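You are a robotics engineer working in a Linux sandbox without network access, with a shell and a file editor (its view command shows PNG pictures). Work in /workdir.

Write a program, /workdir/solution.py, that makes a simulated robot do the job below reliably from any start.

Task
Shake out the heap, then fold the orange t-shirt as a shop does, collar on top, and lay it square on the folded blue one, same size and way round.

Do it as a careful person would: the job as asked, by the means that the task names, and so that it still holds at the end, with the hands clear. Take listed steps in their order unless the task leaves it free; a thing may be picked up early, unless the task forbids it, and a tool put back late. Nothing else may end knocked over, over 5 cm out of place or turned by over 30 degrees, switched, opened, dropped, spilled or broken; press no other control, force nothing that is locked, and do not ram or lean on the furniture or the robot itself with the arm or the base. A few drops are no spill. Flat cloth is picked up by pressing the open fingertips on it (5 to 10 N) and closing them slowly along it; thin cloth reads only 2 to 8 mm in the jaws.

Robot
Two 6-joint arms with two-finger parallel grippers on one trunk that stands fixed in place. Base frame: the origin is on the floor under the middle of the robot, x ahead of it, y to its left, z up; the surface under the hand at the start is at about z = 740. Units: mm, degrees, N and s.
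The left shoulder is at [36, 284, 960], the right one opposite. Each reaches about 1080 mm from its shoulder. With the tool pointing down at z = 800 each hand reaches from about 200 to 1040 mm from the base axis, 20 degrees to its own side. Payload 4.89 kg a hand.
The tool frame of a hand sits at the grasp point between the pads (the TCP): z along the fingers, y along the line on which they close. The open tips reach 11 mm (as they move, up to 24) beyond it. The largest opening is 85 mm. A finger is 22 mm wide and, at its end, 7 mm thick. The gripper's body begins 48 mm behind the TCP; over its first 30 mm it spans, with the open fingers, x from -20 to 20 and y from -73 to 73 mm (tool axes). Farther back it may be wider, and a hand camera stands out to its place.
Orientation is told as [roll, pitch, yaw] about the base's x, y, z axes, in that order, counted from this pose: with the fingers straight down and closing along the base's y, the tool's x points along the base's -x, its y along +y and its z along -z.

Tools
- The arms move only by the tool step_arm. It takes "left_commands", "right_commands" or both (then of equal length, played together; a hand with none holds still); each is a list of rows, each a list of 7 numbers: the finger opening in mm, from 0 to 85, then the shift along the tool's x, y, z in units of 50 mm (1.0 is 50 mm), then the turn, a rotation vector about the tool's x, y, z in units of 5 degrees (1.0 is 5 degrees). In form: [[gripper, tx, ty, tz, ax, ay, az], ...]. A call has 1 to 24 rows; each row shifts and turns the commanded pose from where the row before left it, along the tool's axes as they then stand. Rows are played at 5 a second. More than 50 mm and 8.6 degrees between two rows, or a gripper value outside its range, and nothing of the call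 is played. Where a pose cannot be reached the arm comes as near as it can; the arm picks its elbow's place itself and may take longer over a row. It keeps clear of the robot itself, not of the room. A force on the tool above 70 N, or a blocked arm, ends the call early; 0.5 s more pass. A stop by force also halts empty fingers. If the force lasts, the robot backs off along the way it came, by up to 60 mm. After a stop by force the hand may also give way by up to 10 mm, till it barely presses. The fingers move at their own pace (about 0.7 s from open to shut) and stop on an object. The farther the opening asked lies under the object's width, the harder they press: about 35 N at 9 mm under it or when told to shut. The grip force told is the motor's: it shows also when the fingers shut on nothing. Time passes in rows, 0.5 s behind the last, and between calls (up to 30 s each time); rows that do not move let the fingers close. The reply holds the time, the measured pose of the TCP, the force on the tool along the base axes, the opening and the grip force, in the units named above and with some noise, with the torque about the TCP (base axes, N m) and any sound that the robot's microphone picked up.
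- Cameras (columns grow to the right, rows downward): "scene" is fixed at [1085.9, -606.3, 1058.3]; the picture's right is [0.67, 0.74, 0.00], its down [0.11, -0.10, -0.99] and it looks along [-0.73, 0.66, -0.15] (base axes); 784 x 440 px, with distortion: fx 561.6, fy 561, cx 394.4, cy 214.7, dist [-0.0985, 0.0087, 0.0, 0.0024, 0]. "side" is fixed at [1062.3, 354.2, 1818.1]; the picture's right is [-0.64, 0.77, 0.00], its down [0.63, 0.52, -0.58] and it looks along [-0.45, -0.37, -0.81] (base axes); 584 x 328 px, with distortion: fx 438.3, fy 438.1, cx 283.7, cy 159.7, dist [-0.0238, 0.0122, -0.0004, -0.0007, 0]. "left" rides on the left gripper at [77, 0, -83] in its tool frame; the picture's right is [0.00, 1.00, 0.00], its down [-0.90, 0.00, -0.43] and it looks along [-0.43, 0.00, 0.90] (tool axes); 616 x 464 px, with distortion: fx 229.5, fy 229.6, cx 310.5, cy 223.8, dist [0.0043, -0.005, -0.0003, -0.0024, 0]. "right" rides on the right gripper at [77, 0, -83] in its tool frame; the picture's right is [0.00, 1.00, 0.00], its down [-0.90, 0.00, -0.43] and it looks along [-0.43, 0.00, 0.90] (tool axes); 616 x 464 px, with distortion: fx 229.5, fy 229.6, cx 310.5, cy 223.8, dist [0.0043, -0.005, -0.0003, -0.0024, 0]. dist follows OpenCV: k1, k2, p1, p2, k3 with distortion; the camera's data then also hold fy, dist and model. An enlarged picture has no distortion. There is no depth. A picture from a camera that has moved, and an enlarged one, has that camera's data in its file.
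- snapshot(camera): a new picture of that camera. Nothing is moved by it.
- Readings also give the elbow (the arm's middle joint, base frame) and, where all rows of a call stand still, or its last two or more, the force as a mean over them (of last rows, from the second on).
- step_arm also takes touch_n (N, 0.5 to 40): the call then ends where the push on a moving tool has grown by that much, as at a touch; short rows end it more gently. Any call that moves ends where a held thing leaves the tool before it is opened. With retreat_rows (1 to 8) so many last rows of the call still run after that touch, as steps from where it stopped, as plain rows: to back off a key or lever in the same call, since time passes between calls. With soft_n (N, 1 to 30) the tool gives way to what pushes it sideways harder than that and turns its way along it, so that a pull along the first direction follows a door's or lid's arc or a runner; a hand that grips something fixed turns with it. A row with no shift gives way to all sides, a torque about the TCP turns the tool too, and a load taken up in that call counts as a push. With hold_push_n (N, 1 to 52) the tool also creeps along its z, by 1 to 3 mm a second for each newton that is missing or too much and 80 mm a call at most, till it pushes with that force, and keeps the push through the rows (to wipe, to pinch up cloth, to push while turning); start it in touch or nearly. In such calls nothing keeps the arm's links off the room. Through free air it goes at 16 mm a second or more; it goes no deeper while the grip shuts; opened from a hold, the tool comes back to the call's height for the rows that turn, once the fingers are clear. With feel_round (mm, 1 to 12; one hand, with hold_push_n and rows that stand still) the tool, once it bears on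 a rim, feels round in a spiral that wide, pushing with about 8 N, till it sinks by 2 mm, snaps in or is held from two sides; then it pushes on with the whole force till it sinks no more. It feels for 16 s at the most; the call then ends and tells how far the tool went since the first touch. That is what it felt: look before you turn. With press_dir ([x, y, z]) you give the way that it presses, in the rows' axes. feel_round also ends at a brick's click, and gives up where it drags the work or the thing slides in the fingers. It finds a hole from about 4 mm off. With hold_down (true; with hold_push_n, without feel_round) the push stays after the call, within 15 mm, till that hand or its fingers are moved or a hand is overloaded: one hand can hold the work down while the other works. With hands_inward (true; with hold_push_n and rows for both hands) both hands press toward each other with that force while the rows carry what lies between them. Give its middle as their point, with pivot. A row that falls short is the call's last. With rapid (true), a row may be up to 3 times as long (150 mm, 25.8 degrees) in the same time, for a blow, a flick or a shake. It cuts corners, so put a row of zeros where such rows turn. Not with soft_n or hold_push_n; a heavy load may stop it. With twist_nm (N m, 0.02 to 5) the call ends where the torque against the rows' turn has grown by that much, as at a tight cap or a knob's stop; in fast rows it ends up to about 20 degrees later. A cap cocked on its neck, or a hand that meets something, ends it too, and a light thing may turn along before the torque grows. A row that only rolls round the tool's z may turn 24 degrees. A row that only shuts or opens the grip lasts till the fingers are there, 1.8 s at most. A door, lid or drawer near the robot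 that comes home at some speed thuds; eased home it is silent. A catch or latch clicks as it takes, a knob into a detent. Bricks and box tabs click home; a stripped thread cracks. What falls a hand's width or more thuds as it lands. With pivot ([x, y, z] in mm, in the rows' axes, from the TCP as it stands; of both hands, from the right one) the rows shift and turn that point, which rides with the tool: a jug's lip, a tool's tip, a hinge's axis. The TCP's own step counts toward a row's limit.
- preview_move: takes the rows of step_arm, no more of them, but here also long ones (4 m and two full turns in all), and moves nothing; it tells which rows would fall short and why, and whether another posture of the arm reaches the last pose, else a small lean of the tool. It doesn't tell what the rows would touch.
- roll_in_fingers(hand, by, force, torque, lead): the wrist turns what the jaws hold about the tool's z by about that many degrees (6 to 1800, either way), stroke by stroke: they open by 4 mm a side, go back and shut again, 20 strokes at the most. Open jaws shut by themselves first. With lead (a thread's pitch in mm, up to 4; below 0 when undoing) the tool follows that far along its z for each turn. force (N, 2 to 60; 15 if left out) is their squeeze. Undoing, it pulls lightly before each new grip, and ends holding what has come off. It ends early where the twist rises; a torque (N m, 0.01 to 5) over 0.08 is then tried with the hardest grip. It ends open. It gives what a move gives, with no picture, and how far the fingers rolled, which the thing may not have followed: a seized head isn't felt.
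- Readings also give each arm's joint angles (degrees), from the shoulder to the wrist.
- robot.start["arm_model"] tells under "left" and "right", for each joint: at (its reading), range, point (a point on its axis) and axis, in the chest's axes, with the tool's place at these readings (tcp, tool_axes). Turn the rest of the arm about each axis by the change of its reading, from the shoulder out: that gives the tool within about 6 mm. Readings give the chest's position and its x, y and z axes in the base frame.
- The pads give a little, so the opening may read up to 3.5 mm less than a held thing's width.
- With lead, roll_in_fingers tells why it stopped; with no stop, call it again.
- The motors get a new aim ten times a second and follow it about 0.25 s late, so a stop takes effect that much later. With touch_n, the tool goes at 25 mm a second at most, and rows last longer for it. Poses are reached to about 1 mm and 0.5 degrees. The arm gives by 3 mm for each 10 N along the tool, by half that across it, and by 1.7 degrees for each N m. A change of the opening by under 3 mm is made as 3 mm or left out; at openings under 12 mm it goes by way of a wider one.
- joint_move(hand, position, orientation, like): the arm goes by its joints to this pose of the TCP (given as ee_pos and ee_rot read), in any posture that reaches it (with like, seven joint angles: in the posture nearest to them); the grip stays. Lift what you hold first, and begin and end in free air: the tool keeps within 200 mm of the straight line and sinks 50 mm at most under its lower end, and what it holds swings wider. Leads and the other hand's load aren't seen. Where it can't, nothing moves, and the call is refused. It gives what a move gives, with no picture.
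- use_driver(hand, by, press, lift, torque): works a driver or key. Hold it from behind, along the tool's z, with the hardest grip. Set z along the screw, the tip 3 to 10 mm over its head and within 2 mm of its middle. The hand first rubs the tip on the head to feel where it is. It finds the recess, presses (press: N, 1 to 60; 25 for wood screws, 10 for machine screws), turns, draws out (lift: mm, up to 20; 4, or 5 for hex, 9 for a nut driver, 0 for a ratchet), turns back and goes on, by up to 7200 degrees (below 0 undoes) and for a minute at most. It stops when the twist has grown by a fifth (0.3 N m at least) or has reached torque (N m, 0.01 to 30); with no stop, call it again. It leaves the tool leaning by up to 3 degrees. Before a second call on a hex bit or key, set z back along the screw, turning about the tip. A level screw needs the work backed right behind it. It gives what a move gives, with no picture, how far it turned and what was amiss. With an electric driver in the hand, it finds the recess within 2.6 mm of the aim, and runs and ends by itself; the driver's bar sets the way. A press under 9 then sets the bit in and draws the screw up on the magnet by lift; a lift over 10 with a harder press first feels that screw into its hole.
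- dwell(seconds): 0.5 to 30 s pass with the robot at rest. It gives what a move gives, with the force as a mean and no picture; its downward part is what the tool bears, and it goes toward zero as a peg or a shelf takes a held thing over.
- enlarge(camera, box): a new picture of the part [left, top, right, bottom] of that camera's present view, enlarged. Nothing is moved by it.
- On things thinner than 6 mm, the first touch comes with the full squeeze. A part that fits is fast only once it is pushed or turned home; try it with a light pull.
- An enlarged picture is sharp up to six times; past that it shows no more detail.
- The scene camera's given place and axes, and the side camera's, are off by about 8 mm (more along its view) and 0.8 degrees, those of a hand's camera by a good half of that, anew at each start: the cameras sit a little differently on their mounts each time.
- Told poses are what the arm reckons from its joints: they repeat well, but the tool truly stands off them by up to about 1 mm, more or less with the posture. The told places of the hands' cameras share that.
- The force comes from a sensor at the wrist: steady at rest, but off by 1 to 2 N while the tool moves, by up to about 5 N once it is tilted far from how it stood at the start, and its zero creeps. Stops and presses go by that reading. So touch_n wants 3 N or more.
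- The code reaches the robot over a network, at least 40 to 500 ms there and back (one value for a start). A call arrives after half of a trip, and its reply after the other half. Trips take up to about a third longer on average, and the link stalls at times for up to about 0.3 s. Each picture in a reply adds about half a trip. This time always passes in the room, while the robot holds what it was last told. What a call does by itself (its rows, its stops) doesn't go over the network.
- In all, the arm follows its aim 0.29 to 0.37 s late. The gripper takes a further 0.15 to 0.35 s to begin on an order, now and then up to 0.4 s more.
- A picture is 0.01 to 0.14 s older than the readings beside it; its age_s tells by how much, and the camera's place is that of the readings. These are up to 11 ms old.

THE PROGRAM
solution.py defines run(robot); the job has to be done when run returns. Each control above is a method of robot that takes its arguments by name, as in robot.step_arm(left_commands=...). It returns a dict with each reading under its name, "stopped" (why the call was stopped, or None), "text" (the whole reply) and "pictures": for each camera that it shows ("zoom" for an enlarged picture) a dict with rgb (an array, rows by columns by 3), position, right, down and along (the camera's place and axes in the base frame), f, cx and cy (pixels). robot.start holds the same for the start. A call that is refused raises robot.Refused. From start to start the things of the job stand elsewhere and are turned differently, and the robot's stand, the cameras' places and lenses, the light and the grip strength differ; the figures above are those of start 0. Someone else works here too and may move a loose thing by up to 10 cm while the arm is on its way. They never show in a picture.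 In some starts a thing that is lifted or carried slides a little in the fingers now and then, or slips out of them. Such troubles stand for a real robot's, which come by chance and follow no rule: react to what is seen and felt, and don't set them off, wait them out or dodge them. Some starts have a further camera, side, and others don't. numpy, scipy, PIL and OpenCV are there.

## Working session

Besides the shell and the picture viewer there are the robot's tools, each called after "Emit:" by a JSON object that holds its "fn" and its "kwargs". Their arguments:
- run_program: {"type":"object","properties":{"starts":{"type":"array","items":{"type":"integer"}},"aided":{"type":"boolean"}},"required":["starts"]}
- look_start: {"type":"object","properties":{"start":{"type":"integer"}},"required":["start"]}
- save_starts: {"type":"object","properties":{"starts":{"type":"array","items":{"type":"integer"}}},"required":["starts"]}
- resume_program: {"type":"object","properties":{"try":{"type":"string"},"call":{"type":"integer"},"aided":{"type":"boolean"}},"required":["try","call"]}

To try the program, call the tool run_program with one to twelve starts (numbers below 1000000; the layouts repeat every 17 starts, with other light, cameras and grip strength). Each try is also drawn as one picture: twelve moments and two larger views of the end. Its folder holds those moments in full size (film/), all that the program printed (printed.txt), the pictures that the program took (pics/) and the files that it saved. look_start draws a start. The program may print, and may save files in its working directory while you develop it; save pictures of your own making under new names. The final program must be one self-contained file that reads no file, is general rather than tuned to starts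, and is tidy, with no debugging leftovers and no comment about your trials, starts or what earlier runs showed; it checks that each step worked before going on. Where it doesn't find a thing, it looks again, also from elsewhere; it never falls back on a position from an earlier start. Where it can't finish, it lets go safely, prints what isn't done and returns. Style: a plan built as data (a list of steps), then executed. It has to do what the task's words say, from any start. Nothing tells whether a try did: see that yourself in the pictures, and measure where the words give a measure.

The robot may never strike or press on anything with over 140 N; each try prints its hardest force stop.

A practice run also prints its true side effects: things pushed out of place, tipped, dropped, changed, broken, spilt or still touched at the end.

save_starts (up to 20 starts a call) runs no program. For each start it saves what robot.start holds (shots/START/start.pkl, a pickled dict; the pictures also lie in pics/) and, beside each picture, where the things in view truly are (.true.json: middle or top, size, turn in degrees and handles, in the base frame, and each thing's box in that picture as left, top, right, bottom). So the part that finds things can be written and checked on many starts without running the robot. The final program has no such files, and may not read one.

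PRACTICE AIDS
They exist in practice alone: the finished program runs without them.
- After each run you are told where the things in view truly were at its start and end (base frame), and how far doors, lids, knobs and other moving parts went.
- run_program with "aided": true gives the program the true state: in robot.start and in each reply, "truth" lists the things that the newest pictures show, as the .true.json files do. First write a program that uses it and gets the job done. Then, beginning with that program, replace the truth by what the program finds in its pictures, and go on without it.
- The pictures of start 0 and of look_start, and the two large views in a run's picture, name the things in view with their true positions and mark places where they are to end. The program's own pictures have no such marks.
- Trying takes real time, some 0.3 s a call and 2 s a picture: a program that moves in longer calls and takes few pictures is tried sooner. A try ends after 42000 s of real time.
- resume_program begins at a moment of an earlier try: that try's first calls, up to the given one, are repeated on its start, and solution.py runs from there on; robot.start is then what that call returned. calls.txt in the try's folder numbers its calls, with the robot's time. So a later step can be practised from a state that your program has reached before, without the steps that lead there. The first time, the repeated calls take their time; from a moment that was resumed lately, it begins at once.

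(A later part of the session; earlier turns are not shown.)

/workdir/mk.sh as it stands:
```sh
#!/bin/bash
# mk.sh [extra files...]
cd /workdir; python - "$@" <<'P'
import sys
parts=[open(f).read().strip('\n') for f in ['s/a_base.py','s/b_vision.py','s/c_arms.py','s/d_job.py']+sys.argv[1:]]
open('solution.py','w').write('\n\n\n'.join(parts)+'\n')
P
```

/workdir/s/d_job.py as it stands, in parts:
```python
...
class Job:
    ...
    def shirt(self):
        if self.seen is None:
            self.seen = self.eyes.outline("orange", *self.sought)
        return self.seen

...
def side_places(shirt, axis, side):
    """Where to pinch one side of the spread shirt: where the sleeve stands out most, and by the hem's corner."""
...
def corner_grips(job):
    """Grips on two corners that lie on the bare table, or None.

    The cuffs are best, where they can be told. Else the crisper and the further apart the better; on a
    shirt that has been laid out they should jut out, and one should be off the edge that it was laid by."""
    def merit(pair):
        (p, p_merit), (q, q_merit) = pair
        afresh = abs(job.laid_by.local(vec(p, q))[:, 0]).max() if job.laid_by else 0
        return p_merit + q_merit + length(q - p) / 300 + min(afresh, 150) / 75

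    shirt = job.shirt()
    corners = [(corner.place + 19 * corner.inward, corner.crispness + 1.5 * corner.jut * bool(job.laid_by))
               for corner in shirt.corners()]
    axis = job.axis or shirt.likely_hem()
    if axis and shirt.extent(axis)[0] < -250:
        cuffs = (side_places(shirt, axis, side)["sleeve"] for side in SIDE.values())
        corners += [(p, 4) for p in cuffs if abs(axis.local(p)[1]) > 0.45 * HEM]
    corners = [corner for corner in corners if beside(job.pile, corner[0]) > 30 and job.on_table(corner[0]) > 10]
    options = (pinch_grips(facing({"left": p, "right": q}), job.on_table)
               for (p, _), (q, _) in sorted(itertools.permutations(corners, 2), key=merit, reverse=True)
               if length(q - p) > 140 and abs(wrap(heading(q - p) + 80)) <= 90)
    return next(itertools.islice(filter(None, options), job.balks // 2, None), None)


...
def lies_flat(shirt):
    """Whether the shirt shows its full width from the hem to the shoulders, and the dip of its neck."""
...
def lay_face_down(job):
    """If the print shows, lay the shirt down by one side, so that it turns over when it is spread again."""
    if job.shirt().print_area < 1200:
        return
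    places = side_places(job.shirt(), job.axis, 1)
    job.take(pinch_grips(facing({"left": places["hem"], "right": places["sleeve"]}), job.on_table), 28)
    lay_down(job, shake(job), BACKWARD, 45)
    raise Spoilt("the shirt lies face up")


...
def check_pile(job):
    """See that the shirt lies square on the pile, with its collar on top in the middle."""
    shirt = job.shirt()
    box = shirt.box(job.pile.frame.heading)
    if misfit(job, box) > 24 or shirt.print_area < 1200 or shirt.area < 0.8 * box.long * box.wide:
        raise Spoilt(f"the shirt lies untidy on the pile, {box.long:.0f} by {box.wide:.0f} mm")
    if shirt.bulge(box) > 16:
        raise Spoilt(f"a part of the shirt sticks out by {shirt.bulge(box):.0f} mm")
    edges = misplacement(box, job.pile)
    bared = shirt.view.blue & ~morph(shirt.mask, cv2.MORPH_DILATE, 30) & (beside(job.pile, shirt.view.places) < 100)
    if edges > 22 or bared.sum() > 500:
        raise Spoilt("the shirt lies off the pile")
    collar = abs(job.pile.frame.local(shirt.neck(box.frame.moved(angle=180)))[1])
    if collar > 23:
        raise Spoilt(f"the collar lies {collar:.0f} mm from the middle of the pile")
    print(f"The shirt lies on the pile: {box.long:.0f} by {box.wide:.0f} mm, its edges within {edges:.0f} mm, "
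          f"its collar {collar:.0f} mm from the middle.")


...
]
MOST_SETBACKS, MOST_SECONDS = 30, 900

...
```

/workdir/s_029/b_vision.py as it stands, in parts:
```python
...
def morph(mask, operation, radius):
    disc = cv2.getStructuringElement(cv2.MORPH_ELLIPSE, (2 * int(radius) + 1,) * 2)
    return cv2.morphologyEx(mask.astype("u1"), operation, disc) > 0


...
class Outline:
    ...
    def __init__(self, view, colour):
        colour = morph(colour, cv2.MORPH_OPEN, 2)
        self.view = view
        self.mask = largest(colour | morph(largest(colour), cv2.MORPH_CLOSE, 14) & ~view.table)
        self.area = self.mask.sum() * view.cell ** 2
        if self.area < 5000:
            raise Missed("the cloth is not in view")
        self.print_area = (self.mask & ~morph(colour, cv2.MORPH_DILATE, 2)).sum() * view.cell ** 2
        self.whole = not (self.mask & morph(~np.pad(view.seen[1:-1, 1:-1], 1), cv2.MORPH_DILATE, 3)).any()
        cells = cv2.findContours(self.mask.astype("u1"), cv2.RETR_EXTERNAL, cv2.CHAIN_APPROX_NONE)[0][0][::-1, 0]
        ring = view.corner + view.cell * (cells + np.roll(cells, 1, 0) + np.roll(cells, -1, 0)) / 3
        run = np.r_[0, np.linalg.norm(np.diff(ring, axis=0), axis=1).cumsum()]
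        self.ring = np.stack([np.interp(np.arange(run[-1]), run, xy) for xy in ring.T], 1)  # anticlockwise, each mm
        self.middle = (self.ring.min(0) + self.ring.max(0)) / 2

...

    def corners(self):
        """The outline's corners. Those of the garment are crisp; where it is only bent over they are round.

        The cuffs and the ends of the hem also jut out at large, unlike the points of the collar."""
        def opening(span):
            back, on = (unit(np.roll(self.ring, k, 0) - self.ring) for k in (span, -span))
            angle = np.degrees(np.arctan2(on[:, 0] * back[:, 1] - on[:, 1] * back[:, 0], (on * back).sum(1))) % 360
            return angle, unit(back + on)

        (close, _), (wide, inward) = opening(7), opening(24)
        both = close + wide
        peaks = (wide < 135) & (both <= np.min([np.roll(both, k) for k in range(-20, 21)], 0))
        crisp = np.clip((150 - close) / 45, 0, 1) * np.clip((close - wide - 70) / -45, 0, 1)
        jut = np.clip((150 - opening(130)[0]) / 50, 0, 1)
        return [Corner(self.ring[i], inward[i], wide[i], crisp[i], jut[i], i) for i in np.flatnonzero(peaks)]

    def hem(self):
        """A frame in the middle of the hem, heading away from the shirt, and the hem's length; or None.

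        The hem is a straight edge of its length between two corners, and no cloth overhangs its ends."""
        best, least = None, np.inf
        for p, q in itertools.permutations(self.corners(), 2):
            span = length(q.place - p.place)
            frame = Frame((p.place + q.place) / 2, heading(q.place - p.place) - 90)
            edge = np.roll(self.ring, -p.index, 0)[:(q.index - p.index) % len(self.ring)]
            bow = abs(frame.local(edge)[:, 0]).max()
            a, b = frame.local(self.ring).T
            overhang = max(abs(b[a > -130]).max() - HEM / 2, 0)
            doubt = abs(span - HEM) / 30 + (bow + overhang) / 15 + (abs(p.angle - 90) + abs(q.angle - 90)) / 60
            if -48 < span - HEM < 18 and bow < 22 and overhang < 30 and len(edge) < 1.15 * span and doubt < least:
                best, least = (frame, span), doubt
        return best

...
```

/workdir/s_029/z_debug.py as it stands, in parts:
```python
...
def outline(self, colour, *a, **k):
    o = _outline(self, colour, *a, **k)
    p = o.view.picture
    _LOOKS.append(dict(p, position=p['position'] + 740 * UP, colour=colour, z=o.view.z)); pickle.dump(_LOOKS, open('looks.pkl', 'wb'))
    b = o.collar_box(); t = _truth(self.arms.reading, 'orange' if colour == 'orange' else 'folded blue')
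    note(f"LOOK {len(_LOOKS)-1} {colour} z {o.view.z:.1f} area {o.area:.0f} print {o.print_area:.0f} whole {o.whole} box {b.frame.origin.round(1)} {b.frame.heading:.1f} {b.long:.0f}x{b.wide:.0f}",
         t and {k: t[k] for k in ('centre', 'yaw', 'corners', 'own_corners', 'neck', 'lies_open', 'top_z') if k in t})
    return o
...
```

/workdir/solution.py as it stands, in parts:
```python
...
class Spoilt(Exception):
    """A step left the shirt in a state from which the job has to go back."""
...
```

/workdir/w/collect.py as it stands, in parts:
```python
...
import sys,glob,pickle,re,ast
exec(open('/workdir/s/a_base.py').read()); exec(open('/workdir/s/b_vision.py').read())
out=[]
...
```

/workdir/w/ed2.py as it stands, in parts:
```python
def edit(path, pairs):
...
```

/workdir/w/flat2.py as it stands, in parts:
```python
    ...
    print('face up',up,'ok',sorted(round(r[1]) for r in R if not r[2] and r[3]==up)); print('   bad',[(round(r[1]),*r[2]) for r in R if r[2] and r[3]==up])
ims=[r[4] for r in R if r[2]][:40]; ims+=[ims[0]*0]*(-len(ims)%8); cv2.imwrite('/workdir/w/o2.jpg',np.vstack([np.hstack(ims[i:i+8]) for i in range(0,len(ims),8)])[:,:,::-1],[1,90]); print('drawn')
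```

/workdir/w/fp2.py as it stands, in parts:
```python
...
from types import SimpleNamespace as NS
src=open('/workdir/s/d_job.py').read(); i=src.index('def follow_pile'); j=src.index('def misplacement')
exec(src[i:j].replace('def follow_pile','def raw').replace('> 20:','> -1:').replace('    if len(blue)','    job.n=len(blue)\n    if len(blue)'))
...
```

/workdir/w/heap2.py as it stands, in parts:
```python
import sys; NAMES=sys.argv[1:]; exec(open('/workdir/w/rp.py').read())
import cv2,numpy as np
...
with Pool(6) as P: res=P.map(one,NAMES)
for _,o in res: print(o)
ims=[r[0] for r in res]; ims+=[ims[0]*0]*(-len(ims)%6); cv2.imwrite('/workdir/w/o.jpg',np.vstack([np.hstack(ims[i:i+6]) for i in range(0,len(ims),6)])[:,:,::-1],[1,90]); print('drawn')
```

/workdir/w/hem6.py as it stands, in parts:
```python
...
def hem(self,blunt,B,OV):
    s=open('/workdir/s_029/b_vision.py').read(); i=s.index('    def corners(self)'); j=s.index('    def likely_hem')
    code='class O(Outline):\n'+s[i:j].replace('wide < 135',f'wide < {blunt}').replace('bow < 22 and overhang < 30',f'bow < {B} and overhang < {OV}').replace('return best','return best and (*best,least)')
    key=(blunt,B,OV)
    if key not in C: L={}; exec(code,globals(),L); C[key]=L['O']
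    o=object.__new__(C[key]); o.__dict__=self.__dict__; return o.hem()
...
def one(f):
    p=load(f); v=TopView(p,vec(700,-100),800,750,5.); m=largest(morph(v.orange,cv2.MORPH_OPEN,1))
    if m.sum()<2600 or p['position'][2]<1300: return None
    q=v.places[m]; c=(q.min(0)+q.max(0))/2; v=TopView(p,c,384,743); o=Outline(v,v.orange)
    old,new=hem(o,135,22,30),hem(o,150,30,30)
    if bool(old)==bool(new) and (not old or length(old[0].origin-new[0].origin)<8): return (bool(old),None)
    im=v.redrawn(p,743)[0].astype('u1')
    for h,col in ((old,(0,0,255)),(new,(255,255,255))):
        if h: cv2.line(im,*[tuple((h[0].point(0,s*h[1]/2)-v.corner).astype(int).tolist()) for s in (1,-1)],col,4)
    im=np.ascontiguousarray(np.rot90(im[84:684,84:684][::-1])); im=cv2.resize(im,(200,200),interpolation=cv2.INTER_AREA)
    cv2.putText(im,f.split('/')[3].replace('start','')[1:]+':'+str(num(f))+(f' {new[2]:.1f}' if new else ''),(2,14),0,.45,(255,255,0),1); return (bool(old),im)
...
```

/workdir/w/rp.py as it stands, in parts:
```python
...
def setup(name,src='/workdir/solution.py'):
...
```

```bash
cd /workdir; python - <<'P'
exec(open('/workdir/w/ed2.py').read())
edit('/workdir/s/b_vision.py',[('    def corners(self):','    def corners(self, bluntest=135):'),('(wide < 135)','(wide < bluntest)'),
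('best, least = None, np.inf\n        for p, q in itertools.permutations(self.corners(), 2):','best, least = None, 3.7\n        for p, q in itertools.permutations(self.corners(150), 2):'),
('bow < 22 and overhang','bow < 30 and overhang'),
('''        self.print_area = (self.mask & ~morph(colour, cv2.MORPH_DILATE, 2)).sum() * view.cell ** 2
''','''        self.shows_print = (self.mask & ~morph(colour, cv2.MORPH_DILATE, 2)).sum() * view.cell ** 2 >= 1200
''')])
edit('/workdir/s/d_job.py',[
('''    shirt = job.shirt()
    if not lies_flat(shirt):
''','''    shirt = job.shirt()
    if shirt.shows_print and shirt.hem():
        return  # it has to be turned over, flat or not
    if not lies_flat(shirt):
'''),
('''    if job.shirt().print_area < 1200:
        return
    places = side_places(job.shirt(), job.axis, 1)
''','''    shirt = job.shirt()
    if not shirt.shows_print:
        return
    if shirt.hem() is None:
        raise Spoilt("the hem does not show")
    places = side_places(shirt, shirt.hem()[0], 1)
'''),
('shirt.print_area < 1200 or','not shirt.shows_print or'),
('''    The cuffs are best, where they can be told. Else the crisper and the further apart the better; on a
    shirt that has been laid out they should jut out, and one should be off the edge that it was laid by."""''',
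'''    The cuffs are best, where they can be told. Else the crisper, sharper and further apart the better; on a
    shirt that has been laid out they should jut out, and one should be off the edge that it was laid by."""'''),
('''    corners = [(corner.place + 19 * corner.inward, corner.crispness + 1.5 * corner.jut * bool(job.laid_by))
               for corner in shirt.corners()]''','''    corners = [(c.place + 19 * c.inward, c.crispness - c.angle / 150 + 1.5 * c.jut * bool(job.laid_by))
               for c in shirt.corners()]'''),
])
P
sed -i 's/{o.print_area:.0f}/{o.shows_print}/' s/z_debug.py; ./mk.sh; awk 'length>120{print FILENAME": "FNR": "length}' solution.py; grep -n print_area solution.py
sed -i 's/new=hem(o,135,22,30),hem(o,150,30,30)/new=hem(o,135,22,30),o.hem() and (*o.hem(),0)/; s/(f. {new\[2\]:.1f}. if new else ..)/(f" {old[2]:.1f}" if old else "")/' w/hem6.py; grep -n 'old,new\|putText' w/hem6.py | cut -c1-200; OMP_NUM_THREADS=1 python w/hem6.py
```

```text
16:    old,new=hem(o,135,22,30),o.hem() and (*o.hem(),0)
22:    cv2.putText(im,f.split('/')[3].replace('start','')[1:]+':'+str(num(f))+(f" {old[2]:.1f}" if old else ""),(2,14),0,.45,(255,255,0),1); return (bool(old),im)
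350 looks 218 old hems 14 changed
drawn
```

View /workdir/w/o.jpg

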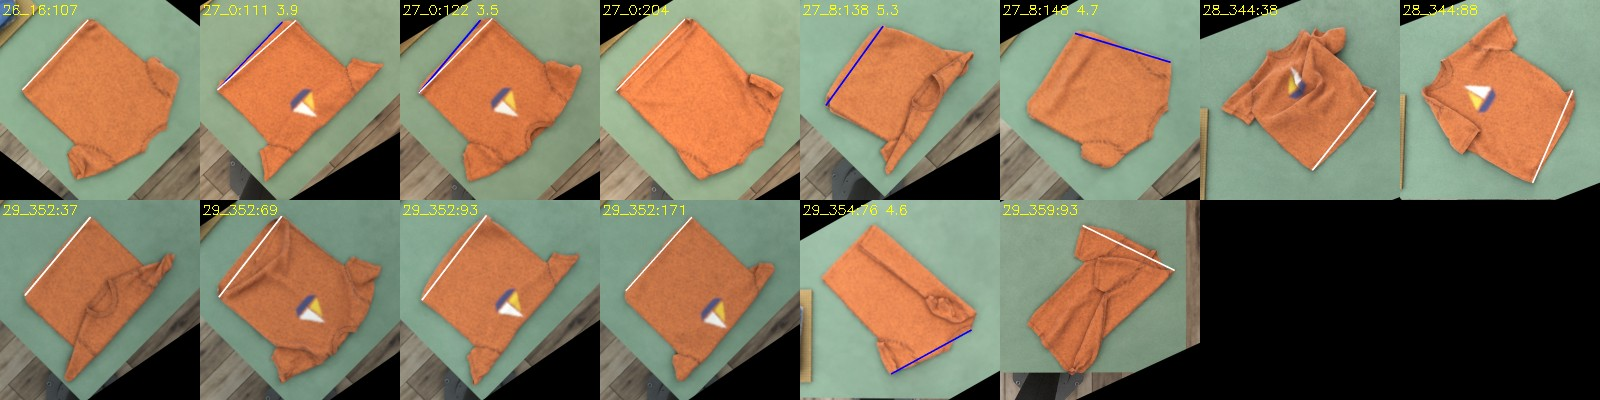

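```bash
cd /workdir; cat > w/dry9.py <<'P'
# whole job offline on the recorded pictures of nominal tries: reach, gaps, and the guard's moves
import sys; NAMES=sys.argv[1:]; exec(open('/workdir/w/rp.py').read())
import numpy as np,io,contextlib
from multiprocessing import Pool
def one(name):
    G,rob=setup(name); G['MOST_SETBACKS']=3; buf=io.StringIO()
    with contextlib.redirect_stdout(buf):
        try: G['run'](rob)
        except End: print('END')
    g=min(G['gap'](tp) for _,T in rob.log for tp in T); S=[G['stretch'](h,*tp[h]) for _,T in rob.log for tp in T for h in tp]
    guards=[(len(T),round(np.linalg.norm(T[-1]['left'][0]-T[-1]['right'][0])-np.linalg.norm(rob.log[k-1][1][-1]['left'][0]-rob.log[k-1][1][-1]['right'][0]))) for k,(t,T) in enumerate(rob.log) if t==6][1:]
    return f"{name} t {rob.t:.0f} gap {g:.0f} stretch {min(S):.0f}..{max(S):.0f} guards {guards} | "+buf.getvalue().replace('\n',' / ')[:150]
with Pool(6) as P:
    for o in P.map(one,NAMES): print(o)
P
OMP_NUM_THREADS=1 python w/dry9.py 028_{340,341,342,343,346,348,349,350} 029_363; OMP_NUM_THREADS=1 python - <<'P'
import sys; sys.argv=['x']+[f'028_{s}' for s in range(340,352)]+[f'029_{s}' for s in range(352,364)]
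s=open('/workdir/w/heap2.py').read().replace("'/workdir/w/o.jpg'","'/workdir/w/o2.jpg'").replace("print(o)","print(o[:7],o[o.index('span'):o.index('span')+8],end='; ')")
exec(s)
P
```

```text
028_340 t 123 gap 44 stretch 286..804 guards [(5, 90), (5, 90), (5, 90), (5, 90), (5, 90), (5, 90)] | The shirt lies on the pile: 233 by 189 mm, its edges within 7 mm, its collar 10 mm from the middle. / 
028_341 t 123 gap 56 stretch 346..807 guards [(5, 90), (5, 90), (5, 90), (5, 90), (5, 90), (5, 90)] | The shirt lies on the pile: 230 by 187 mm, its edges within 7 mm, its collar 5 mm from the middle. / 
028_342 t 123 gap 43 stretch 174..807 guards [(5, 90), (5, 90), (5, 90), (5, 90), (5, 90), (5, 90)] | The shirt lies on the pile: 229 by 204 mm, its edges within 13 mm, its collar 7 mm from the middle. / 
028_343 t 122 gap 47 stretch 177..807 guards [(5, 90), (5, 90), (5, 90), (5, 90), (5, 90), (5, 90)] | The shirt lies on the pile: 230 by 194 mm, its edges within 6 mm, its collar 0 mm from the middle. / 
028_346 t 123 gap 53 stretch 376..807 guards [(5, 90), (5, 90), (5, 90), (5, 90), (5, 90), (5, 90)] | The shirt lies on the pile: 228 by 196 mm, its edges within 5 mm, its collar 2 mm from the middle. / 
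028_348 t 123 gap 43 stretch 380..807 guards [(5, 90), (5, 90), (5, 90), (5, 90), (5, 90), (5, 90)] | The shirt lies on the pile: 229 by 193 mm, its edges within 4 mm, its collar 19 mm from the middle. / 
028_349 t 123 gap 57 stretch 316..807 guards [(5, 90), (5, 90), (5, 90), (5, 90), (5, 90), (5, 90)] | The shirt lies on the pile: 224 by 197 mm, its edges within 21 mm, its collar 19 mm from the middle. / 
028_350 t 122 gap 38 stretch 177..805 guards [(5, 90), (5, 90), (5, 90), (5, 90), (5, 90), (5, 90)] | The shirt lies on the pile: 237 by 187 mm, its edges within 11 mm, its collar 20 mm from the middle. / 
029_363 t 123 gap 50 stretch 381..806 guards [(5, 90), (5, 90), (5, 90), (5, 90), (5, 90), (5, 90)] | The shirt lies on the pile: 230 by 194 mm, its edges within 5 mm, its collar 8 mm from the middle. / 
028_340 span 215; 028_341 span 211; 028_342 span 213; 028_343 span 214; 028_344 span 213; 028_345 span 212; 028_346 span 213; 028_347 span 213; 028_348 span 215; 028_349 span 214; 028_350 span 212; 028_351 span 217; 029_352 span 213; 029_353 span 213; 029_354 span 212; 029_355 span 213; 029_356 span 215; 029_357 span 211; 029_358 span 211; 029_359 span 216; 029_360 span 217; 029_361 span 213; 029_362 span 213; 029_363 span 212; drawn
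```

```bash
cd /workdir; python - <<'P'
s=open('/workdir/w/dry9.py').read()
i=s.index('    guards='); j=s.index('    return f')
s=s[:i]+"""    guards=[(round(min(G['stretch'](h,*tp[h]) for tp in T+rob.log[k-1][1] for h in tp)),round(max(abs(G['twist'](h,*tp[h])) for tp in T for h in tp))) for k,(t,T) in enumerate(rob.log) if t==6][1:]
"""+s[j:].replace('[:150]','[:40]')
open('/workdir/w/dry10.py','w').write(s)
P
OMP_NUM_THREADS=1 python w/dry10.py 028_{340,341,342,343,346,348,349,350} 029_363 024_{327,329,330,331,332,333,334,335,336,337,338,339} 023_{322,323,324,325,328} 2>&1 | cut -c1-200
```

```text
028_340 t 123 gap 44 stretch 286..804 guards [(445, 149), (503, 122), (343, 115), (413, 112), (367, 153), (548, 154)] | The shirt lies on the pile: 233 by 189 m
028_341 t 123 gap 56 stretch 346..807 guards [(408, 139), (510, 117), (456, 127), (492, 122), (417, 134), (611, 160)] | The shirt lies on the pile: 230 by 187 m
028_342 t 123 gap 43 stretch 174..807 guards [(437, 157), (530, 127), (322, 113), (394, 111), (347, 156), (184, 88)] | The shirt lies on the pile: 229 by 204 m
028_343 t 122 gap 47 stretch 177..807 guards [(532, 159), (521, 131), (376, 106), (489, 104), (443, 162), (199, 114)] | The shirt lies on the pile: 230 by 194 m
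028_346 t 123 gap 53 stretch 376..807 guards [(509, 154), (505, 128), (389, 111), (513, 107), (452, 155), (639, 153)] | The shirt lies on the pile: 228 by 196 m
028_348 t 123 gap 43 stretch 380..807 guards [(509, 154), (505, 128), (397, 109), (509, 106), (459, 155), (597, 145)] | The shirt lies on the pile: 229 by 193 m
028_349 t 123 gap 57 stretch 316..807 guards [(447, 146), (515, 120), (394, 119), (451, 115), (392, 146), (603, 153)] | The shirt lies on the pile: 224 by 197 m
028_350 t 122 gap 38 stretch 177..805 guards [(426, 153), (502, 124), (322, 111), (402, 109), (355, 156), (193, 101)] | The shirt lies on the pile: 237 by 187 m
029_363 t 123 gap 50 stretch 381..806 guards [(514, 155), (502, 129), (410, 109), (494, 107), (458, 156), (660, 152)] | The shirt lies on the pile: 230 by 194 m
024_327 t 132 gap 32 stretch 197..808 guards [(551, 147), (667, 124), (563, 114), (482, 152), (240, 107)] | The shirt lies on the pile: 232 by 196 m
024_329 t 124 gap 53 stretch 357..807 guards [(509, 154), (505, 128), (385, 111), (494, 108), (447, 155), (642, 153)] | The shirt lies on the pile: 230 by 191 m
024_330 t 124 gap 47 stretch 309..806 guards [(447, 146), (515, 120), (394, 120), (457, 116), (386, 143), (615, 151)] | The shirt lies on the pile: 226 by 185 m
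024_331 t 123 gap 55 stretch 377..807 guards [(509, 154), (505, 128), (390, 111), (503, 108), (449, 151), (598, 145)] | The shirt lies on the pile: 227 by 195 m
024_332 t 124 gap 57 stretch 315..805 guards [(447, 146), (515, 120), (384, 118), (458, 115), (391, 147), (599, 153)] | The shirt lies on the pile: 229 by 190 m
024_333 t 124 gap 38 stretch 170..797 guards [(426, 153), (502, 124), (331, 114), (375, 111), (337, 153), (193, 102)] | check the pile: the collar lies 31 mm fr
024_334 t 133 gap 38 stretch 174..808 guards [(560, 160), (673, 134), (516, 108), (473, 163), (190, 68)] | The shirt lies on the pile: 237 by 189 m
024_335 t 169 gap 43 stretch 387..807 guards [(443, 144), (511, 122), (511, 122), (450, 120), (508, 115), (453, 144), (611, 152), (543, 45)] | spread the shirt: a point of the collar 
024_336 t 132 gap 39 stretch 240..808 guards [(587, 159), (697, 134), (527, 110), (492, 160), (254, 72)] | The shirt lies on the pile: 232 by 191 m
024_337 t 122 gap 41 stretch 172..800 guards [(426, 153), (502, 124), (330, 116), (403, 112), (333, 153), (193, 106)] | The shirt lies on the pile: 226 by 197 m
024_338 t 152 gap 41 stretch 182..808 guards [(615, 162), (735, 137), (735, 137), (589, 105), (544, 165), (201, 73)] | spread the shirt: a point of the collar 
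024_339 t 124 gap 39 stretch 369..808 guards [(388, 135), (517, 115), (485, 127), (523, 123), (441, 116), (720, 153)] | The shirt lies on the pile: 229 by 208 m
023_322 t 124 gap 39 stretch 361..808 guards [(388, 135), (517, 115), (454, 127), (523, 122), (423, 125), (720, 153)] | The shirt lies on the pile: 233 by 205 m
023_323 t 123 gap 44 stretch 275..803 guards [(445, 149), (503, 122), (351, 115), (423, 112), (358, 149), (552, 154)] | The shirt lies on the pile: 230 by 194 m
023_324 t 123 gap 55 stretch 342..807 guards [(408, 139), (510, 117), (444, 124), (476, 120), (414, 139), (628, 158)] | The shirt lies on the pile: 236 by 187 m
023_325 t 124 gap 44 stretch 176..806 guards [(446, 157), (538, 127), (309, 121), (417, 108), (363, 159), (183, 89)] | The shirt lies on the pile: 228 by 186 m
023_328 t 123 gap 53 stretch 402..807 guards [(496, 151), (519, 127), (435, 109), (542, 107), (495, 155), (668, 152)] | The shirt lies on the pile: 233 by 193 m
```

```bash
cd /workdir; ./mk.sh; rm -rf s_037; cp -r s s_037; cp solution.py solution_037.py; awk 'length>120{print FILENAME": "FNR": "length}' solution.py; python -c "import solution"; diff solution_029.py solution.py; md5sum solution.py; python w/fin2.py 029 352 354 355 356 357 358 359 360 361 362 363
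```

```text
378c378
<         self.print_area = (self.mask & ~morph(colour, cv2.MORPH_DILATE, 2)).sum() * view.cell ** 2
---
>         self.shows_print = (self.mask & ~morph(colour, cv2.MORPH_DILATE, 2)).sum() * view.cell ** 2 >= 1200
398c398
<     def corners(self):
---
>     def corners(self, bluntest=135):
409c409
<         peaks = (wide < 135) & (both <= np.min([np.roll(both, k) for k in range(-20, 21)], 0))
---
>         peaks = (wide < bluntest) & (both <= np.min([np.roll(both, k) for k in range(-20, 21)], 0))
418,419c418,419
<         best, least = None, np.inf
<         for p, q in itertools.permutations(self.corners(), 2):
---
>         best, least = None, 3.7
>         for p, q in itertools.permutations(self.corners(150), 2):
427c427
<             if -48 < span - HEM < 18 and bow < 22 and overhang < 30 and len(edge) < 1.15 * span and doubt < least:
---
>             if -48 < span - HEM < 18 and bow < 30 and overhang < 30 and len(edge) < 1.15 * span and doubt < least:
660a661,665
>     def apart(self, by, stride=SLOW):
>         """A station with each hand so much further from the other one."""
>         step = by * unit(at(self.place("left") - self.place("right"), 0))
>         return {hand: Way(self.place(hand) + side * step, stride=stride) for hand, side in SIDE.items()}
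> 
662c667,670
<         self.holding = set()
---
>         """Let go on the way through the stations.
> 
>         Cloth that is taut between two hands may cling to their open fingers: that is felt for, and given slack."""
>         held, self.holding = self.holding, set()
663a672,678
>         if len(held) == 2:
>             self.move(self.lift(170))
>             slack, taut = self.apart(-12), self.apart(45, stride=10)
>             for _ in range(3):
>                 if not self.move(taut, touch_n=6):
>                     break
>                 self.move(slack, both(Way(opening=OPEN)), REST)
920c935
<     job.arms.release(both(Way(opening=opening)), abreast(job.laid_by, 65, half + 8))
---
>     job.arms.release(both(Way(opening=opening)), abreast(job.laid_by, 65, half - 5))
981c996
<     The cuffs are best, where they can be told. Else the crisper and the further apart the better; on a
---
>     The cuffs are best, where they can be told. Else the crisper, sharper and further apart the better; on a
989,990c1004,1005
<     corners = [(corner.place + 19 * corner.inward, corner.crispness + 1.5 * corner.jut * bool(job.laid_by))
<                for corner in shirt.corners()]
---
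>     corners = [(c.place + 19 * c.inward, c.crispness - c.angle / 150 + 1.5 * c.jut * bool(job.laid_by))
>                for c in shirt.corners()]
1141a1157,1158
>     if shirt.shows_print and shirt.hem():
>         return  # it has to be turned over, flat or not
1153c1170,1171
<     if job.shirt().print_area < 1200:
---
>     shirt = job.shirt()
>     if not shirt.shows_print:
1155c1173,1175
<     places = side_places(job.shirt(), job.axis, 1)
---
>     if shirt.hem() is None:
>         raise Spoilt("the hem does not show")
>     places = side_places(shirt, shirt.hem()[0], 1)
1249c1269
<     if misfit(job, box) > 24 or shirt.print_area < 1200 or shirt.area < 0.8 * box.long * box.wide:
---
>     if misfit(job, box) > 24 or not shirt.shows_print or shirt.area < 0.8 * box.long * box.wide:
63bebfd64f4f4bfde76e3f4f7921830e  solution.py
352 226x193 turn 2.1 fill 0.89 bulge R/L [5. 7.] edges a [-3. -4.] b [ 7. 10.] collar b 7 | pile seen vs true [-5. -1.] 1
354 233x193 turn 1.7 fill 0.88 bulge R/L [6. 5.] edges a [-3.  3.] b [5. 9.] collar b 10 | pile seen vs true [-1. -3.] 1
355 230x184 turn 1.4 fill 0.88 bulge R/L [5. 4.] edges a [3. 2.] b [6. 2.] collar b 8 | pile seen vs true [ 3. -4.] 1
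356 226x197 turn 1.3 fill 0.86 bulge R/L [6. 8.] edges a [2. 0.] b [ 3. 11.] collar b 10 | pile seen vs true [-7. -1.] 1
357 228x203 turn 0.9 fill 0.89 bulge R/L [ 5. 11.] edges a [1. 1.] b [-8.  6.] collar b -18 | pile seen vs true [1. 2.] 0
358 224x190 turn 0.6 fill 0.89 bulge R/L [4. 5.] edges a [-3. -7.] b [4. 5.] collar b -4 | pile seen vs true [-1. -4.] 1
359 241x208 turn -3.5 fill 0.86 bulge R/L [7. 4.] edges a [-1.  9.] b [-19.   2.] collar b 6 | pile seen vs true [3. 2.] 1
360 228x190 turn 1.2 fill 0.91 bulge R/L [3. 3.] edges a [6. 5.] b [6. 7.] collar b 16 | pile seen vs true [-4.  2.] 1
361 218x197 turn -0.9 fill 0.87 bulge R/L [5. 6.] edges a [ 9. -2.] b [-13.  -4.] collar b -9 | pile seen vs true [-2.  2.] 1
362 235x202 turn -0.4 fill 0.89 bulge R/L [4. 5.] edges a [-2.  5.] b [-4.  9.] collar b 2 | pile seen vs true [-1.  3.] 1
363 225x190 turn -0.3 fill 0.88 bulge R/L [4. 6.] edges a [4. 1.] b [2. 3.] collar b 8 | pile seen vs true [-5. -1.] 0
```

Emit:
{"fn": "run_program", "kwargs": {"starts": [364,365,366,367,368,369,370,371,372,373,374,375], "aided": false}}

```text
start 364: the program ran to its end; ended at 198 s after 94 calls; force stops 0; side effects: none; picture: runs/037_start364/film.png
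truly, at the start (base frame, mm): orange t-shirt middle [768.0, -96.0, 772.0], its own corners (two of the hem, then the upper outer ends) [[712.0, -41.0, 741.0], [766.0, -89.0, 741.0], [728.0, -200.0, 741.0], [788.0, -4.0, 741.0]], the middle of its top edge [808.0, -174.0, 745.0], 21% lying open; folded blue t-shirt middle [837.0, 290.0, 779.0], turned -133.0 degrees; folded white t-shirt middle [848.0, 286.0, 758.0], turned -135.0 degrees
truly, at the end (base frame, mm): orange t-shirt middle [833.0, 303.0, 805.0], its own corners (two of the hem, then the upper outer ends) [[927.0, 274.0, 800.0], [878.0, 220.0, 798.0], [878.0, 289.0, 819.0], [838.0, 297.0, 802.0]], the middle of its top edge [915.0, 224.0, 791.0], 27% lying open
truly, parts that move: coffee mill crank turns from 0 (shut) to 360 (open) degrees: -0 at the start, -0 to -0 on the way, -0 at the end; odds and ends drawer slides from 0 (shut) to 435 (open) mm: 0 at the start, 0 to 0 on the way, 0 at the end; grounds drawer slides from 0 (shut) to 85 (open) mm: 0 at the start, 0 to 0 on the way, 0 at the end
The shirt lies on the pile: 227 by 201 mm, its edges within 11 mm, its collar 1 mm from the middle.

start 365: the program ran to its end; ended at 187 s after 94 calls; force stops 0; side effects: none; picture: runs/037_start365/film.png
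truly, at the start (base frame, mm): orange t-shirt middle [767.0, -97.0, 772.0], its own corners (two of the hem, then the upper outer ends) [[695.0, -64.0, 741.0], [763.0, -91.0, 741.0], [765.0, -208.0, 741.0], [755.0, -4.0, 741.0]], the middle of its top edge [831.0, -157.0, 745.0], 21% lying open
truly, at the end (base frame, mm): orange t-shirt middle [857.0, 260.0, 803.0], its own corners (two of the hem, then the upper outer ends) [[959.0, 246.0, 800.0], [899.0, 170.0, 795.0], [910.0, 266.0, 814.0], [865.0, 207.0, 802.0]], the middle of its top edge [941.0, 180.0, 791.0], 28% lying open
truly, parts that move: odds and ends drawer slides from 0 (shut) to 435 (open) mm: 0 at the start, 0 to 0 on the way, 0 at the end; coffee mill crank turns from 0 (shut) to 360 (open) degrees: -0 at the start, -0 to -0 on the way, -0 at the end
The shirt lies on the pile: 228 by 195 mm, its edges within 9 mm, its collar 12 mm from the middle.

start 366: the program ran to its end; ended at 173 s after 94 calls; force stops 0; side effects: none; picture: runs/037_start366/film.png
truly, at the start (base frame, mm): orange t-shirt middle [793.0, -91.0, 772.0], its own corners (two of the hem, then the upper outer ends) [[718.0, -66.0, 741.0], [788.0, -85.0, 741.0], [803.0, -201.0, 741.0], [770.0, 1.0, 741.0]], the middle of its top edge [863.0, -143.0, 745.0], 20% lying open; folded blue t-shirt middle [842.0, 283.0, 779.0], turned -134.0 degrees; folded white t-shirt middle [852.0, 279.0, 758.0], turned -136.0 degrees; wicker mat middle [849.0, 283.0, 744.0], turned -135.0 degrees
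truly, at the end (base frame, mm): orange t-shirt middle [833.0, 294.0, 804.0], its own corners (two of the hem, then the upper outer ends) [[937.0, 259.0, 800.0], [863.0, 224.0, 803.0], [849.0, 280.0, 806.0], [831.0, 240.0, 800.0]], the middle of its top edge [926.0, 222.0, 791.0], 28% lying open
truly, parts that move: odds and ends drawer slides from 0 (shut) to 435 (open) mm: 0 at the start, 0 to 0 on the way, 0 at the end; coffee mill crank turns from 0 (shut) to 360 (open) degrees: -0 at the start, -0 to -0 on the way, -0 at the end; grounds drawer slides from 0 (shut) to 85 (open) mm: 0 at the start, 0 to 0 on the way, 0 at the end
The shirt lies on the pile: 233 by 191 mm, its edges within 8 mm, its collar 12 mm from the middle.

start 367: the program ran to its end; ended at 303 s after 152 calls; force stops 0; side effects: none; picture: runs/037_start367/film.png
truly, at the start (base frame, mm): orange t-shirt middle [556.0, -78.0, 772.0], its own corners (two of the hem, then the upper outer ends) [[477.0, -65.0, 741.0], [550.0, -73.0, 741.0], [583.0, -185.0, 741.0], [518.0, 9.0, 741.0]], the middle of its top edge [633.0, -117.0, 745.0], 21% lying open; folded blue t-shirt middle [395.0, 245.0, 779.0], turned -89.0 degrees; folded white t-shirt middle [405.0, 249.0, 758.0], turned -91.0 degrees; wicker mat middle [400.0, 250.0, 744.0], turned -90.0 degrees; coffee mill crank middle [870.0, 496.0, 1023.0], turned to -0.0 degrees (shut 0.0, open 360.0)
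truly, at the end (base frame, mm): orange t-shirt middle [391.0, 246.0, 804.0], its own corners (two of the hem, then the upper outer ends) [[476.0, 290.0, 796.0], [464.0, 212.0, 793.0], [432.0, 258.0, 816.0], [418.0, 276.0, 798.0]], the middle of its top edge [508.0, 246.0, 790.0], 28% lying open
truly, parts that move: coffee mill crank turns from 0 (shut) to 360 (open) degrees: -0 at the start, -0 to -0 on the way, -0 at the end; grounds drawer slides from 0 (shut) to 85 (open) mm: 0 at the start, 0 to 0 on the way, 0 at the end; odds and ends drawer slides from 0 (shut) to 435 (open) mm: 0 at the start, 0 to 0 on the way, 0 at the end
spread the shirt: the shirt does not lie flat
spread the shirt: the shirt does not lie flat
spread the shirt: the shirt does not lie flat
The shirt lies on the pile: 238 by 188 mm, its edges within 12 mm, its collar 3 mm from the middle.

start 368: the program ran to its end; ended at 315 s after 157 calls; force stops 0; side effects: none; picture: runs/037_start368/film.png
truly, at the start (base frame, mm): orange t-shirt middle [603.0, -207.0, 772.0], its own corners (two of the hem, then the upper outer ends) [[523.0, -207.0, 741.0], [596.0, -203.0, 741.0], [647.0, -308.0, 741.0], [552.0, -127.0, 741.0]], the middle of its top edge [685.0, -233.0, 745.0], 21% lying open; folded blue t-shirt middle [415.0, 95.0, 779.0], turned -90.0 degrees; folded white t-shirt middle [425.0, 97.0, 758.0], turned -93.0 degrees; wicker mat middle [420.0, 99.0, 744.0], turned -91.0 degrees; coffee mill crank middle [920.0, 346.0, 1023.0], turned to -0.0 degrees (shut 0.0, open 360.0)
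truly, at the end (base frame, mm): orange t-shirt middle [405.0, 98.0, 806.0], its own corners (two of the hem, then the upper outer ends) [[483.0, 124.0, 815.0], [468.0, 60.0, 796.0], [441.0, 124.0, 811.0], [418.0, 134.0, 804.0]], the middle of its top edge [524.0, 102.0, 791.0], 27% lying open
truly, parts that move: coffee mill crank turns from 0 (shut) to 360 (open) degrees: -0 at the start, -0 to -0 on the way, -0 at the end
spread the shirt: the shirt does not lie flat
spread the shirt: the shirt does not lie flat
spread the shirt: the shirt does not lie flat
The shirt lies on the pile: 231 by 191 mm, its edges within 5 mm, its collar 5 mm from the middle.

start 369: the program ran to its end; ended at 176 s after 94 calls; force stops 0; side effects: none; picture: runs/037_start369/film.png
truly, at the start (base frame, mm): orange t-shirt middle [784.0, -49.0, 772.0], its own corners (two of the hem, then the upper outer ends) [[733.0, 11.0, 741.0], [783.0, -42.0, 741.0], [735.0, -148.0, 741.0], [813.0, 41.0, 741.0]], the middle of its top edge [817.0, -130.0, 745.0], 21% lying open
truly, at the end (base frame, mm): orange t-shirt middle [854.0, 327.0, 805.0], its own corners (two of the hem, then the upper outer ends) [[947.0, 307.0, 795.0], [884.0, 258.0, 792.0], [886.0, 316.0, 810.0], [864.0, 304.0, 804.0]], the middle of its top edge [939.0, 250.0, 791.0], 29% lying open
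truly, parts that move: odds and ends drawer slides from 0 (shut) to 435 (open) mm: 0 at the start, 0 to 0 on the way, 0 at the end; coffee mill crank turns from 0 (shut) to 360 (open) degrees: -0 at the start, -0 to -0 on the way, -0 at the end
The shirt lies on the pile: 230 by 205 mm, its edges within 10 mm, its collar 7 mm from the middle.

start 370: the program ran to its end; ended at 189 s after 99 calls; force stops 0; side effects: none; picture: runs/037_start370/film.png
truly, at the start (base frame, mm): orange t-shirt middle [679.0, -181.0, 772.0], its own corners (two of the hem, then the upper outer ends) [[602.0, -163.0, 741.0], [674.0, -175.0, 741.0], [700.0, -289.0, 741.0], [647.0, -92.0, 741.0]], the middle of its top edge [754.0, -225.0, 745.0], 20% lying open; folded blue t-shirt middle [536.0, 96.0, 779.0], turned -87.0 degrees; folded white t-shirt middle [547.0, 101.0, 758.0], turned -90.0 degrees; wicker mat middle [541.0, 101.0, 744.0], turned -89.0 degrees
truly, at the end (base frame, mm): orange t-shirt middle [533.0, 102.0, 806.0], its own corners (two of the hem, then the upper outer ends) [[638.0, 181.0, 793.0], [603.0, 80.0, 803.0], [544.0, 139.0, 817.0], [569.0, 67.0, 809.0]], the middle of its top edge [648.0, 115.0, 790.0], 28% lying open
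truly, parts that move: coffee mill crank turns from 0 (shut) to 360 (open) degrees: -0 at the start, -0 to -0 on the way, -0 at the end; odds and ends drawer slides from 0 (shut) to 435 (open) mm: 0 at the start, 0 to 0 on the way, 0 at the end; grounds drawer slides from 0 (shut) to 85 (open) mm: 0 at the start, 0 to 0 on the way, 0 at the end
The shirt lies on the pile: 236 by 188 mm, its edges within 15 mm, its collar 12 mm from the middle.

start 371: the program ran to its end; ended at 208 s after 94 calls; force stops 0; side effects: none; picture: runs/037_start371/film.png
truly, at the start (base frame, mm): orange t-shirt middle [570.0, -87.0, 772.0], its own corners (two of the hem, then the upper outer ends) [[493.0, -69.0, 741.0], [565.0, -81.0, 741.0], [591.0, -195.0, 741.0], [539.0, 3.0, 741.0]], the middle of its top edge [645.0, -132.0, 745.0], 20% lying open; folded blue t-shirt middle [395.0, 245.0, 779.0], turned -89.0 degrees; folded white t-shirt middle [405.0, 250.0, 758.0], turned -91.0 degrees; wicker mat middle [400.0, 250.0, 744.0], turned -90.0 degrees
truly, at the end (base frame, mm): orange t-shirt middle [389.0, 244.0, 805.0], its own corners (two of the hem, then the upper outer ends) [[470.0, 267.0, 796.0], [463.0, 225.0, 800.0], [415.0, 275.0, 815.0], [408.0, 199.0, 817.0]], the middle of its top edge [502.0, 249.0, 791.0], 27% lying open
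truly, parts that move: coffee mill crank turns from 0 (shut) to 360 (open) degrees: -0 at the start, -0 to -0 on the way, -0 at the end; odds and ends drawer slides from 0 (shut) to 435 (open) mm: 0 at the start, 0 to 0 on the way, 0 at the end; grounds drawer slides from 0 (shut) to 85 (open) mm: 0 at the start, 0 to 0 on the way, 0 at the end
The shirt lies on the pile: 228 by 190 mm, its edges within 7 mm, its collar 2 mm from the middle.

start 372: the program ran to its end; ended at 665 s after 282 calls; force stops 0; side effects: none; picture: runs/037_start372/film.png
truly, at the start (base frame, mm): orange t-shirt middle [688.0, -353.0, 772.0], its own corners (two of the hem, then the upper outer ends) [[611.0, -372.0, 741.0], [681.0, -351.0, 741.0], [755.0, -441.0, 741.0], [620.0, -288.0, 741.0]], the middle of its top edge [775.0, -360.0, 745.0], 21% lying open; folded blue t-shirt middle [469.0, -59.0, 779.0], turned -93.0 degrees; folded white t-shirt middle [479.0, -59.0, 758.0], turned -95.0 degrees; wicker mat middle [474.0, -55.0, 744.0], turned -94.0 degrees
truly, at the end (base frame, mm): orange t-shirt middle [452.0, -56.0, 804.0], its own corners (two of the hem, then the upper outer ends) [[523.0, -34.0, 795.0], [525.0, -107.0, 799.0], [461.0, -79.0, 804.0], [517.0, -12.0, 805.0]], the middle of its top edge [579.0, -57.0, 791.0], 28% lying open
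truly, parts that move: odds and ends drawer slides from 0 (shut) to 435 (open) mm: 0 at the start, 0 to 0 on the way, 0 at the end; coffee mill crank turns from 0 (shut) to 360 (open) degrees: -0 at the start, -0 to -0 on the way, -0 at the end; grounds drawer slides from 0 (shut) to 85 (open) mm: 0 at the start, 0 to 0 on the way, 0 at the end
spread the shirt: the shirt does not lie flat
spread the shirt: the shirt does not lie flat
spread the shirt: the shirt does not lie flat
fold in the far side: the shirt has shifted
spread the shirt: the hem does not show
shake out the heap: the hem does not show yet
shake out the heap: the hem does not show yet
shake out the heap: the hem does not show yet
spread the shirt: the hands cannot reach the cloth
fold up the hem: the fingers shut on too little cloth
The shirt lies on the pile: 247 by 186 mm, its edges within 13 mm, its collar 4 mm from the middle.

start 373: the program ran to its end; ended at 206 s after 94 calls; force stops 0; side effects: none; picture: runs/037_start373/film.png
truly, at the start (base frame, mm): orange t-shirt middle [790.0, 21.0, 772.0], its own corners (two of the hem, then the upper outer ends) [[728.0, 70.0, 741.0], [787.0, 28.0, 741.0], [761.0, -86.0, 741.0], [800.0, 115.0, 741.0]], the middle of its top edge [837.0, -52.0, 745.0], 21% lying open; folded blue t-shirt middle [877.0, 389.0, 779.0], turned -134.0 degrees
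truly, at the end (base frame, mm): orange t-shirt middle [877.0, 395.0, 806.0], its own corners (two of the hem, then the upper outer ends) [[978.0, 341.0, 794.0], [900.0, 316.0, 804.0], [893.0, 403.0, 813.0], [859.0, 349.0, 812.0]], the middle of its top edge [968.0, 329.0, 794.0], 27% lying open
truly, parts that move: odds and ends drawer slides from 0 (shut) to 435 (open) mm: 0 at the start, 0 to 0 on the way, 0 at the end; coffee mill crank turns from 0 (shut) to 360 (open) degrees: -0 at the start, -0 to -0 on the way, -0 at the end; grounds drawer slides from 0 (shut) to 85 (open) mm: 0 at the start, 0 to 0 on the way, 0 at the end
The shirt lies on the pile: 223 by 183 mm, its edges within 15 mm, its collar 14 mm from the middle.

start 374: the program ran to its end; ended at 207 s after 94 calls; force stops 0; side effects: none; picture: runs/037_start374/film.png
truly, at the start (base frame, mm): orange t-shirt middle [742.0, -9.0, 772.0], its own corners (two of the hem, then the upper outer ends) [[685.0, 46.0, 741.0], [740.0, -2.0, 741.0], [703.0, -113.0, 741.0], [761.0, 83.0, 741.0]], the middle of its top edge [782.0, -86.0, 745.0], 21% lying open; folded blue t-shirt middle [786.0, 262.0, 779.0], turned -135.0 degrees; folded white t-shirt middle [795.0, 257.0, 758.0], turned -138.0 degrees; wicker mat middle [793.0, 262.0, 744.0], turned -137.0 degrees
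truly, at the end (base frame, mm): orange t-shirt middle [780.0, 261.0, 804.0], its own corners (two of the hem, then the upper outer ends) [[876.0, 222.0, 794.0], [801.0, 184.0, 796.0], [814.0, 266.0, 812.0], [764.0, 219.0, 807.0]], the middle of its top edge [860.0, 177.0, 791.0], 27% lying open
truly, parts that move: odds and ends drawer slides from 0 (shut) to 435 (open) mm: 0 at the start, 0 to 0 on the way, 0 at the end; coffee mill crank turns from 0 (shut) to 360 (open) degrees: -0 at the start, -0 to -0 on the way, -0 at the end
The shirt lies on the pile: 227 by 190 mm, its edges within 11 mm, its collar 8 mm from the middle.

start 375: the program ran to its end; ended at 206 s after 94 calls; force stops 0; side effects: none; picture: runs/037_start375/film.png
truly, at the start (base frame, mm): orange t-shirt middle [781.0, 4.0, 772.0], its own corners (two of the hem, then the upper outer ends) [[717.0, 51.0, 741.0], [778.0, 11.0, 741.0], [756.0, -103.0, 741.0], [788.0, 99.0, 741.0]], the middle of its top edge [831.0, -67.0, 745.0], 21% lying open; folded blue t-shirt middle [830.0, 360.0, 779.0], turned -134.0 degrees; folded white t-shirt middle [840.0, 356.0, 758.0], turned -137.0 degrees; wicker mat middle [837.0, 360.0, 744.0], turned -135.0 degrees
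truly, at the end (base frame, mm): orange t-shirt middle [825.0, 368.0, 804.0], its own corners (two of the hem, then the upper outer ends) [[935.0, 328.0, 794.0], [865.0, 282.0, 799.0], [854.0, 373.0, 816.0], [829.0, 346.0, 803.0]], the middle of its top edge [907.0, 299.0, 792.0], 26% lying open
truly, parts that move: odds and ends drawer slides from 0 (shut) to 435 (open) mm: 0 at the start, 0 to 0 on the way, 0 at the end; coffee mill crank turns from 0 (shut) to 360 (open) degrees: -0 at the start, -0 to -0 on the way, -0 at the end
The shirt lies on the pile: 223 by 195 mm, its edges within 10 mm, its collar 7 mm from the middle.
```

```bash
cd /workdir; md5sum solution.py runs/037_start364/solution.py; python w/fin2.py 037 364 365 366 367 368 369 && cp w/o.jpg w/o1.jpg && python w/fin2.py 037 370 371 372 373 374 375 && cp w/o.jpg w/o2.jpg && python -c "
import cv2,numpy as np
cv2.imwrite('w/o.jpg',np.vstack([cv2.imread('w/o1.jpg'),cv2.imread('w/o2.jpg')]),[1,92])" && echo drawn
python - <<'P'
import numpy as np, math
D={364:((837,290,-133),(833,303),(915,224)),365:((862,255,-128),(857,260),(941,180)),366:((842,283,-134),(833,294),(926,222)),
367:((395,245,-89),(391,246),(508,246)),368:((415,95,-90),(405,98),(524,102)),369:((860,323,-130),(854,327),(939,250)),
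370:((536,96,-87),(533,102),(648,115)),371:((395,245,-89),(389,244),(502,249)),372:((469,-59,-93),(452,-56),(579,-57)),
373:((877,389,-134),(877,395),(968,329)),374:((786,262,-135),(780,261),(860,177)),375:((830,360,-134),(825,368),(907,299))}
for s,(b,m,n) in D.items():
    h=math.radians(b[2]+90); A=np.array([[math.cos(h),math.sin(h)],[-math.sin(h),math.cos(h)]])
    print(s,'true middle a,b',(A@(np.array(m)-b[:2])).round(),'neck a,b',(A@(np.array(n)-b[:2])).round())
P
```

```text
63bebfd64f4f4bfde76e3f4f7921830e  solution.py
63bebfd64f4f4bfde76e3f4f7921830e  runs/037_start364/solution.py
364 232x206 turn -0.6 fill 0.87 bulge R/L [7. 9.] edges a [-1.  2.] b [-5. 13.] collar b 1 | pile seen vs true [-1.  4.] 2
365 220x189 turn -3.4 fill 0.90 bulge R/L [4. 5.] edges a [ 5. -2.] b [-4. -2.] collar b -12 | pile seen vs true [-6.  3.] 0
366 234x192 turn 1.3 fill 0.89 bulge R/L [6. 2.] edges a [-4.  2.] b [3. 6.] collar b 12 | pile seen vs true [-2. -5.] 0
367 238x189 turn 0.7 fill 0.91 bulge R/L [2. 4.] edges a [ 2. 10.] b [0. 0.] collar b -3 | pile seen vs true [ 2. -6.] 1
368 239x196 turn 0.5 fill 0.89 bulge R/L [4. 4.] edges a [-3.  7.] b [-2.  5.] collar b 6 | pile seen vs true [ 1. -4.] 1
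369 228x203 turn -1.0 fill 0.89 bulge R/L [2. 4.] edges a [2. 1.] b [-7.  8.] collar b -6 | pile seen vs true [-6.  3.] 1
370 235x188 turn 3.9 fill 0.89 bulge R/L [4. 2.] edges a [4. 6.] b [ 4. 10.] collar b 12 | pile seen vs true [5. 1.] 1
371 235x195 turn -1.4 fill 0.91 bulge R/L [3. 5.] edges a [0. 8.] b [-5.  2.] collar b -1 | pile seen vs true [-3. -4.] 1
372 244x184 turn -0.8 fill 0.90 bulge R/L [1. 1.] edges a [-5. 12.] b [ 1. -3.] collar b 3 | pile seen vs true [-4.  5.] 1
373 221x181 turn -1.1 fill 0.91 bulge R/L [3. 2.] edges a [8. 2.] b [10.  3.] collar b 14 | pile seen vs true [-5. -0.] 1
374 224x187 turn -1.5 fill 0.90 bulge R/L [4. 4.] edges a [9. 5.] b [-4. -6.] collar b -9 | pile seen vs true [1. 7.] 1
375 223x194 turn 2.5 fill 0.89 bulge R/L [5. 3.] edges a [ 4. -1.] b [2. 9.] collar b 8 | pile seen vs true [-2. -2.] 0
drawn
364 true middle a,b [-12.   7.] neck a,b [102.   5.]
365 true middle a,b [-7.  1.] neck a,b [108. -10.]
366 true middle a,b [-14.   2.] neck a,b [103.  14.]
367 true middle a,b [-4.  1.] neck a,b [113.  -1.]
368 true middle a,b [-10.   3.] neck a,b [109.   7.]
369 true middle a,b [-7. -1.] neck a,b [107.  -5.]
370 true middle a,b [-3.  6.] neck a,b [113.  13.]
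371 true middle a,b [-6. -1.] neck a,b [107.   2.]
372 true middle a,b [-17.   2.] neck a,b [110.   8.]
373 true middle a,b [-4.  4.] neck a,b [107.  20.]
374 true middle a,b [-4. -5.] neck a,b [112.  -8.]
375 true middle a,b [-9.  2.] neck a,b [98. 10.]
```

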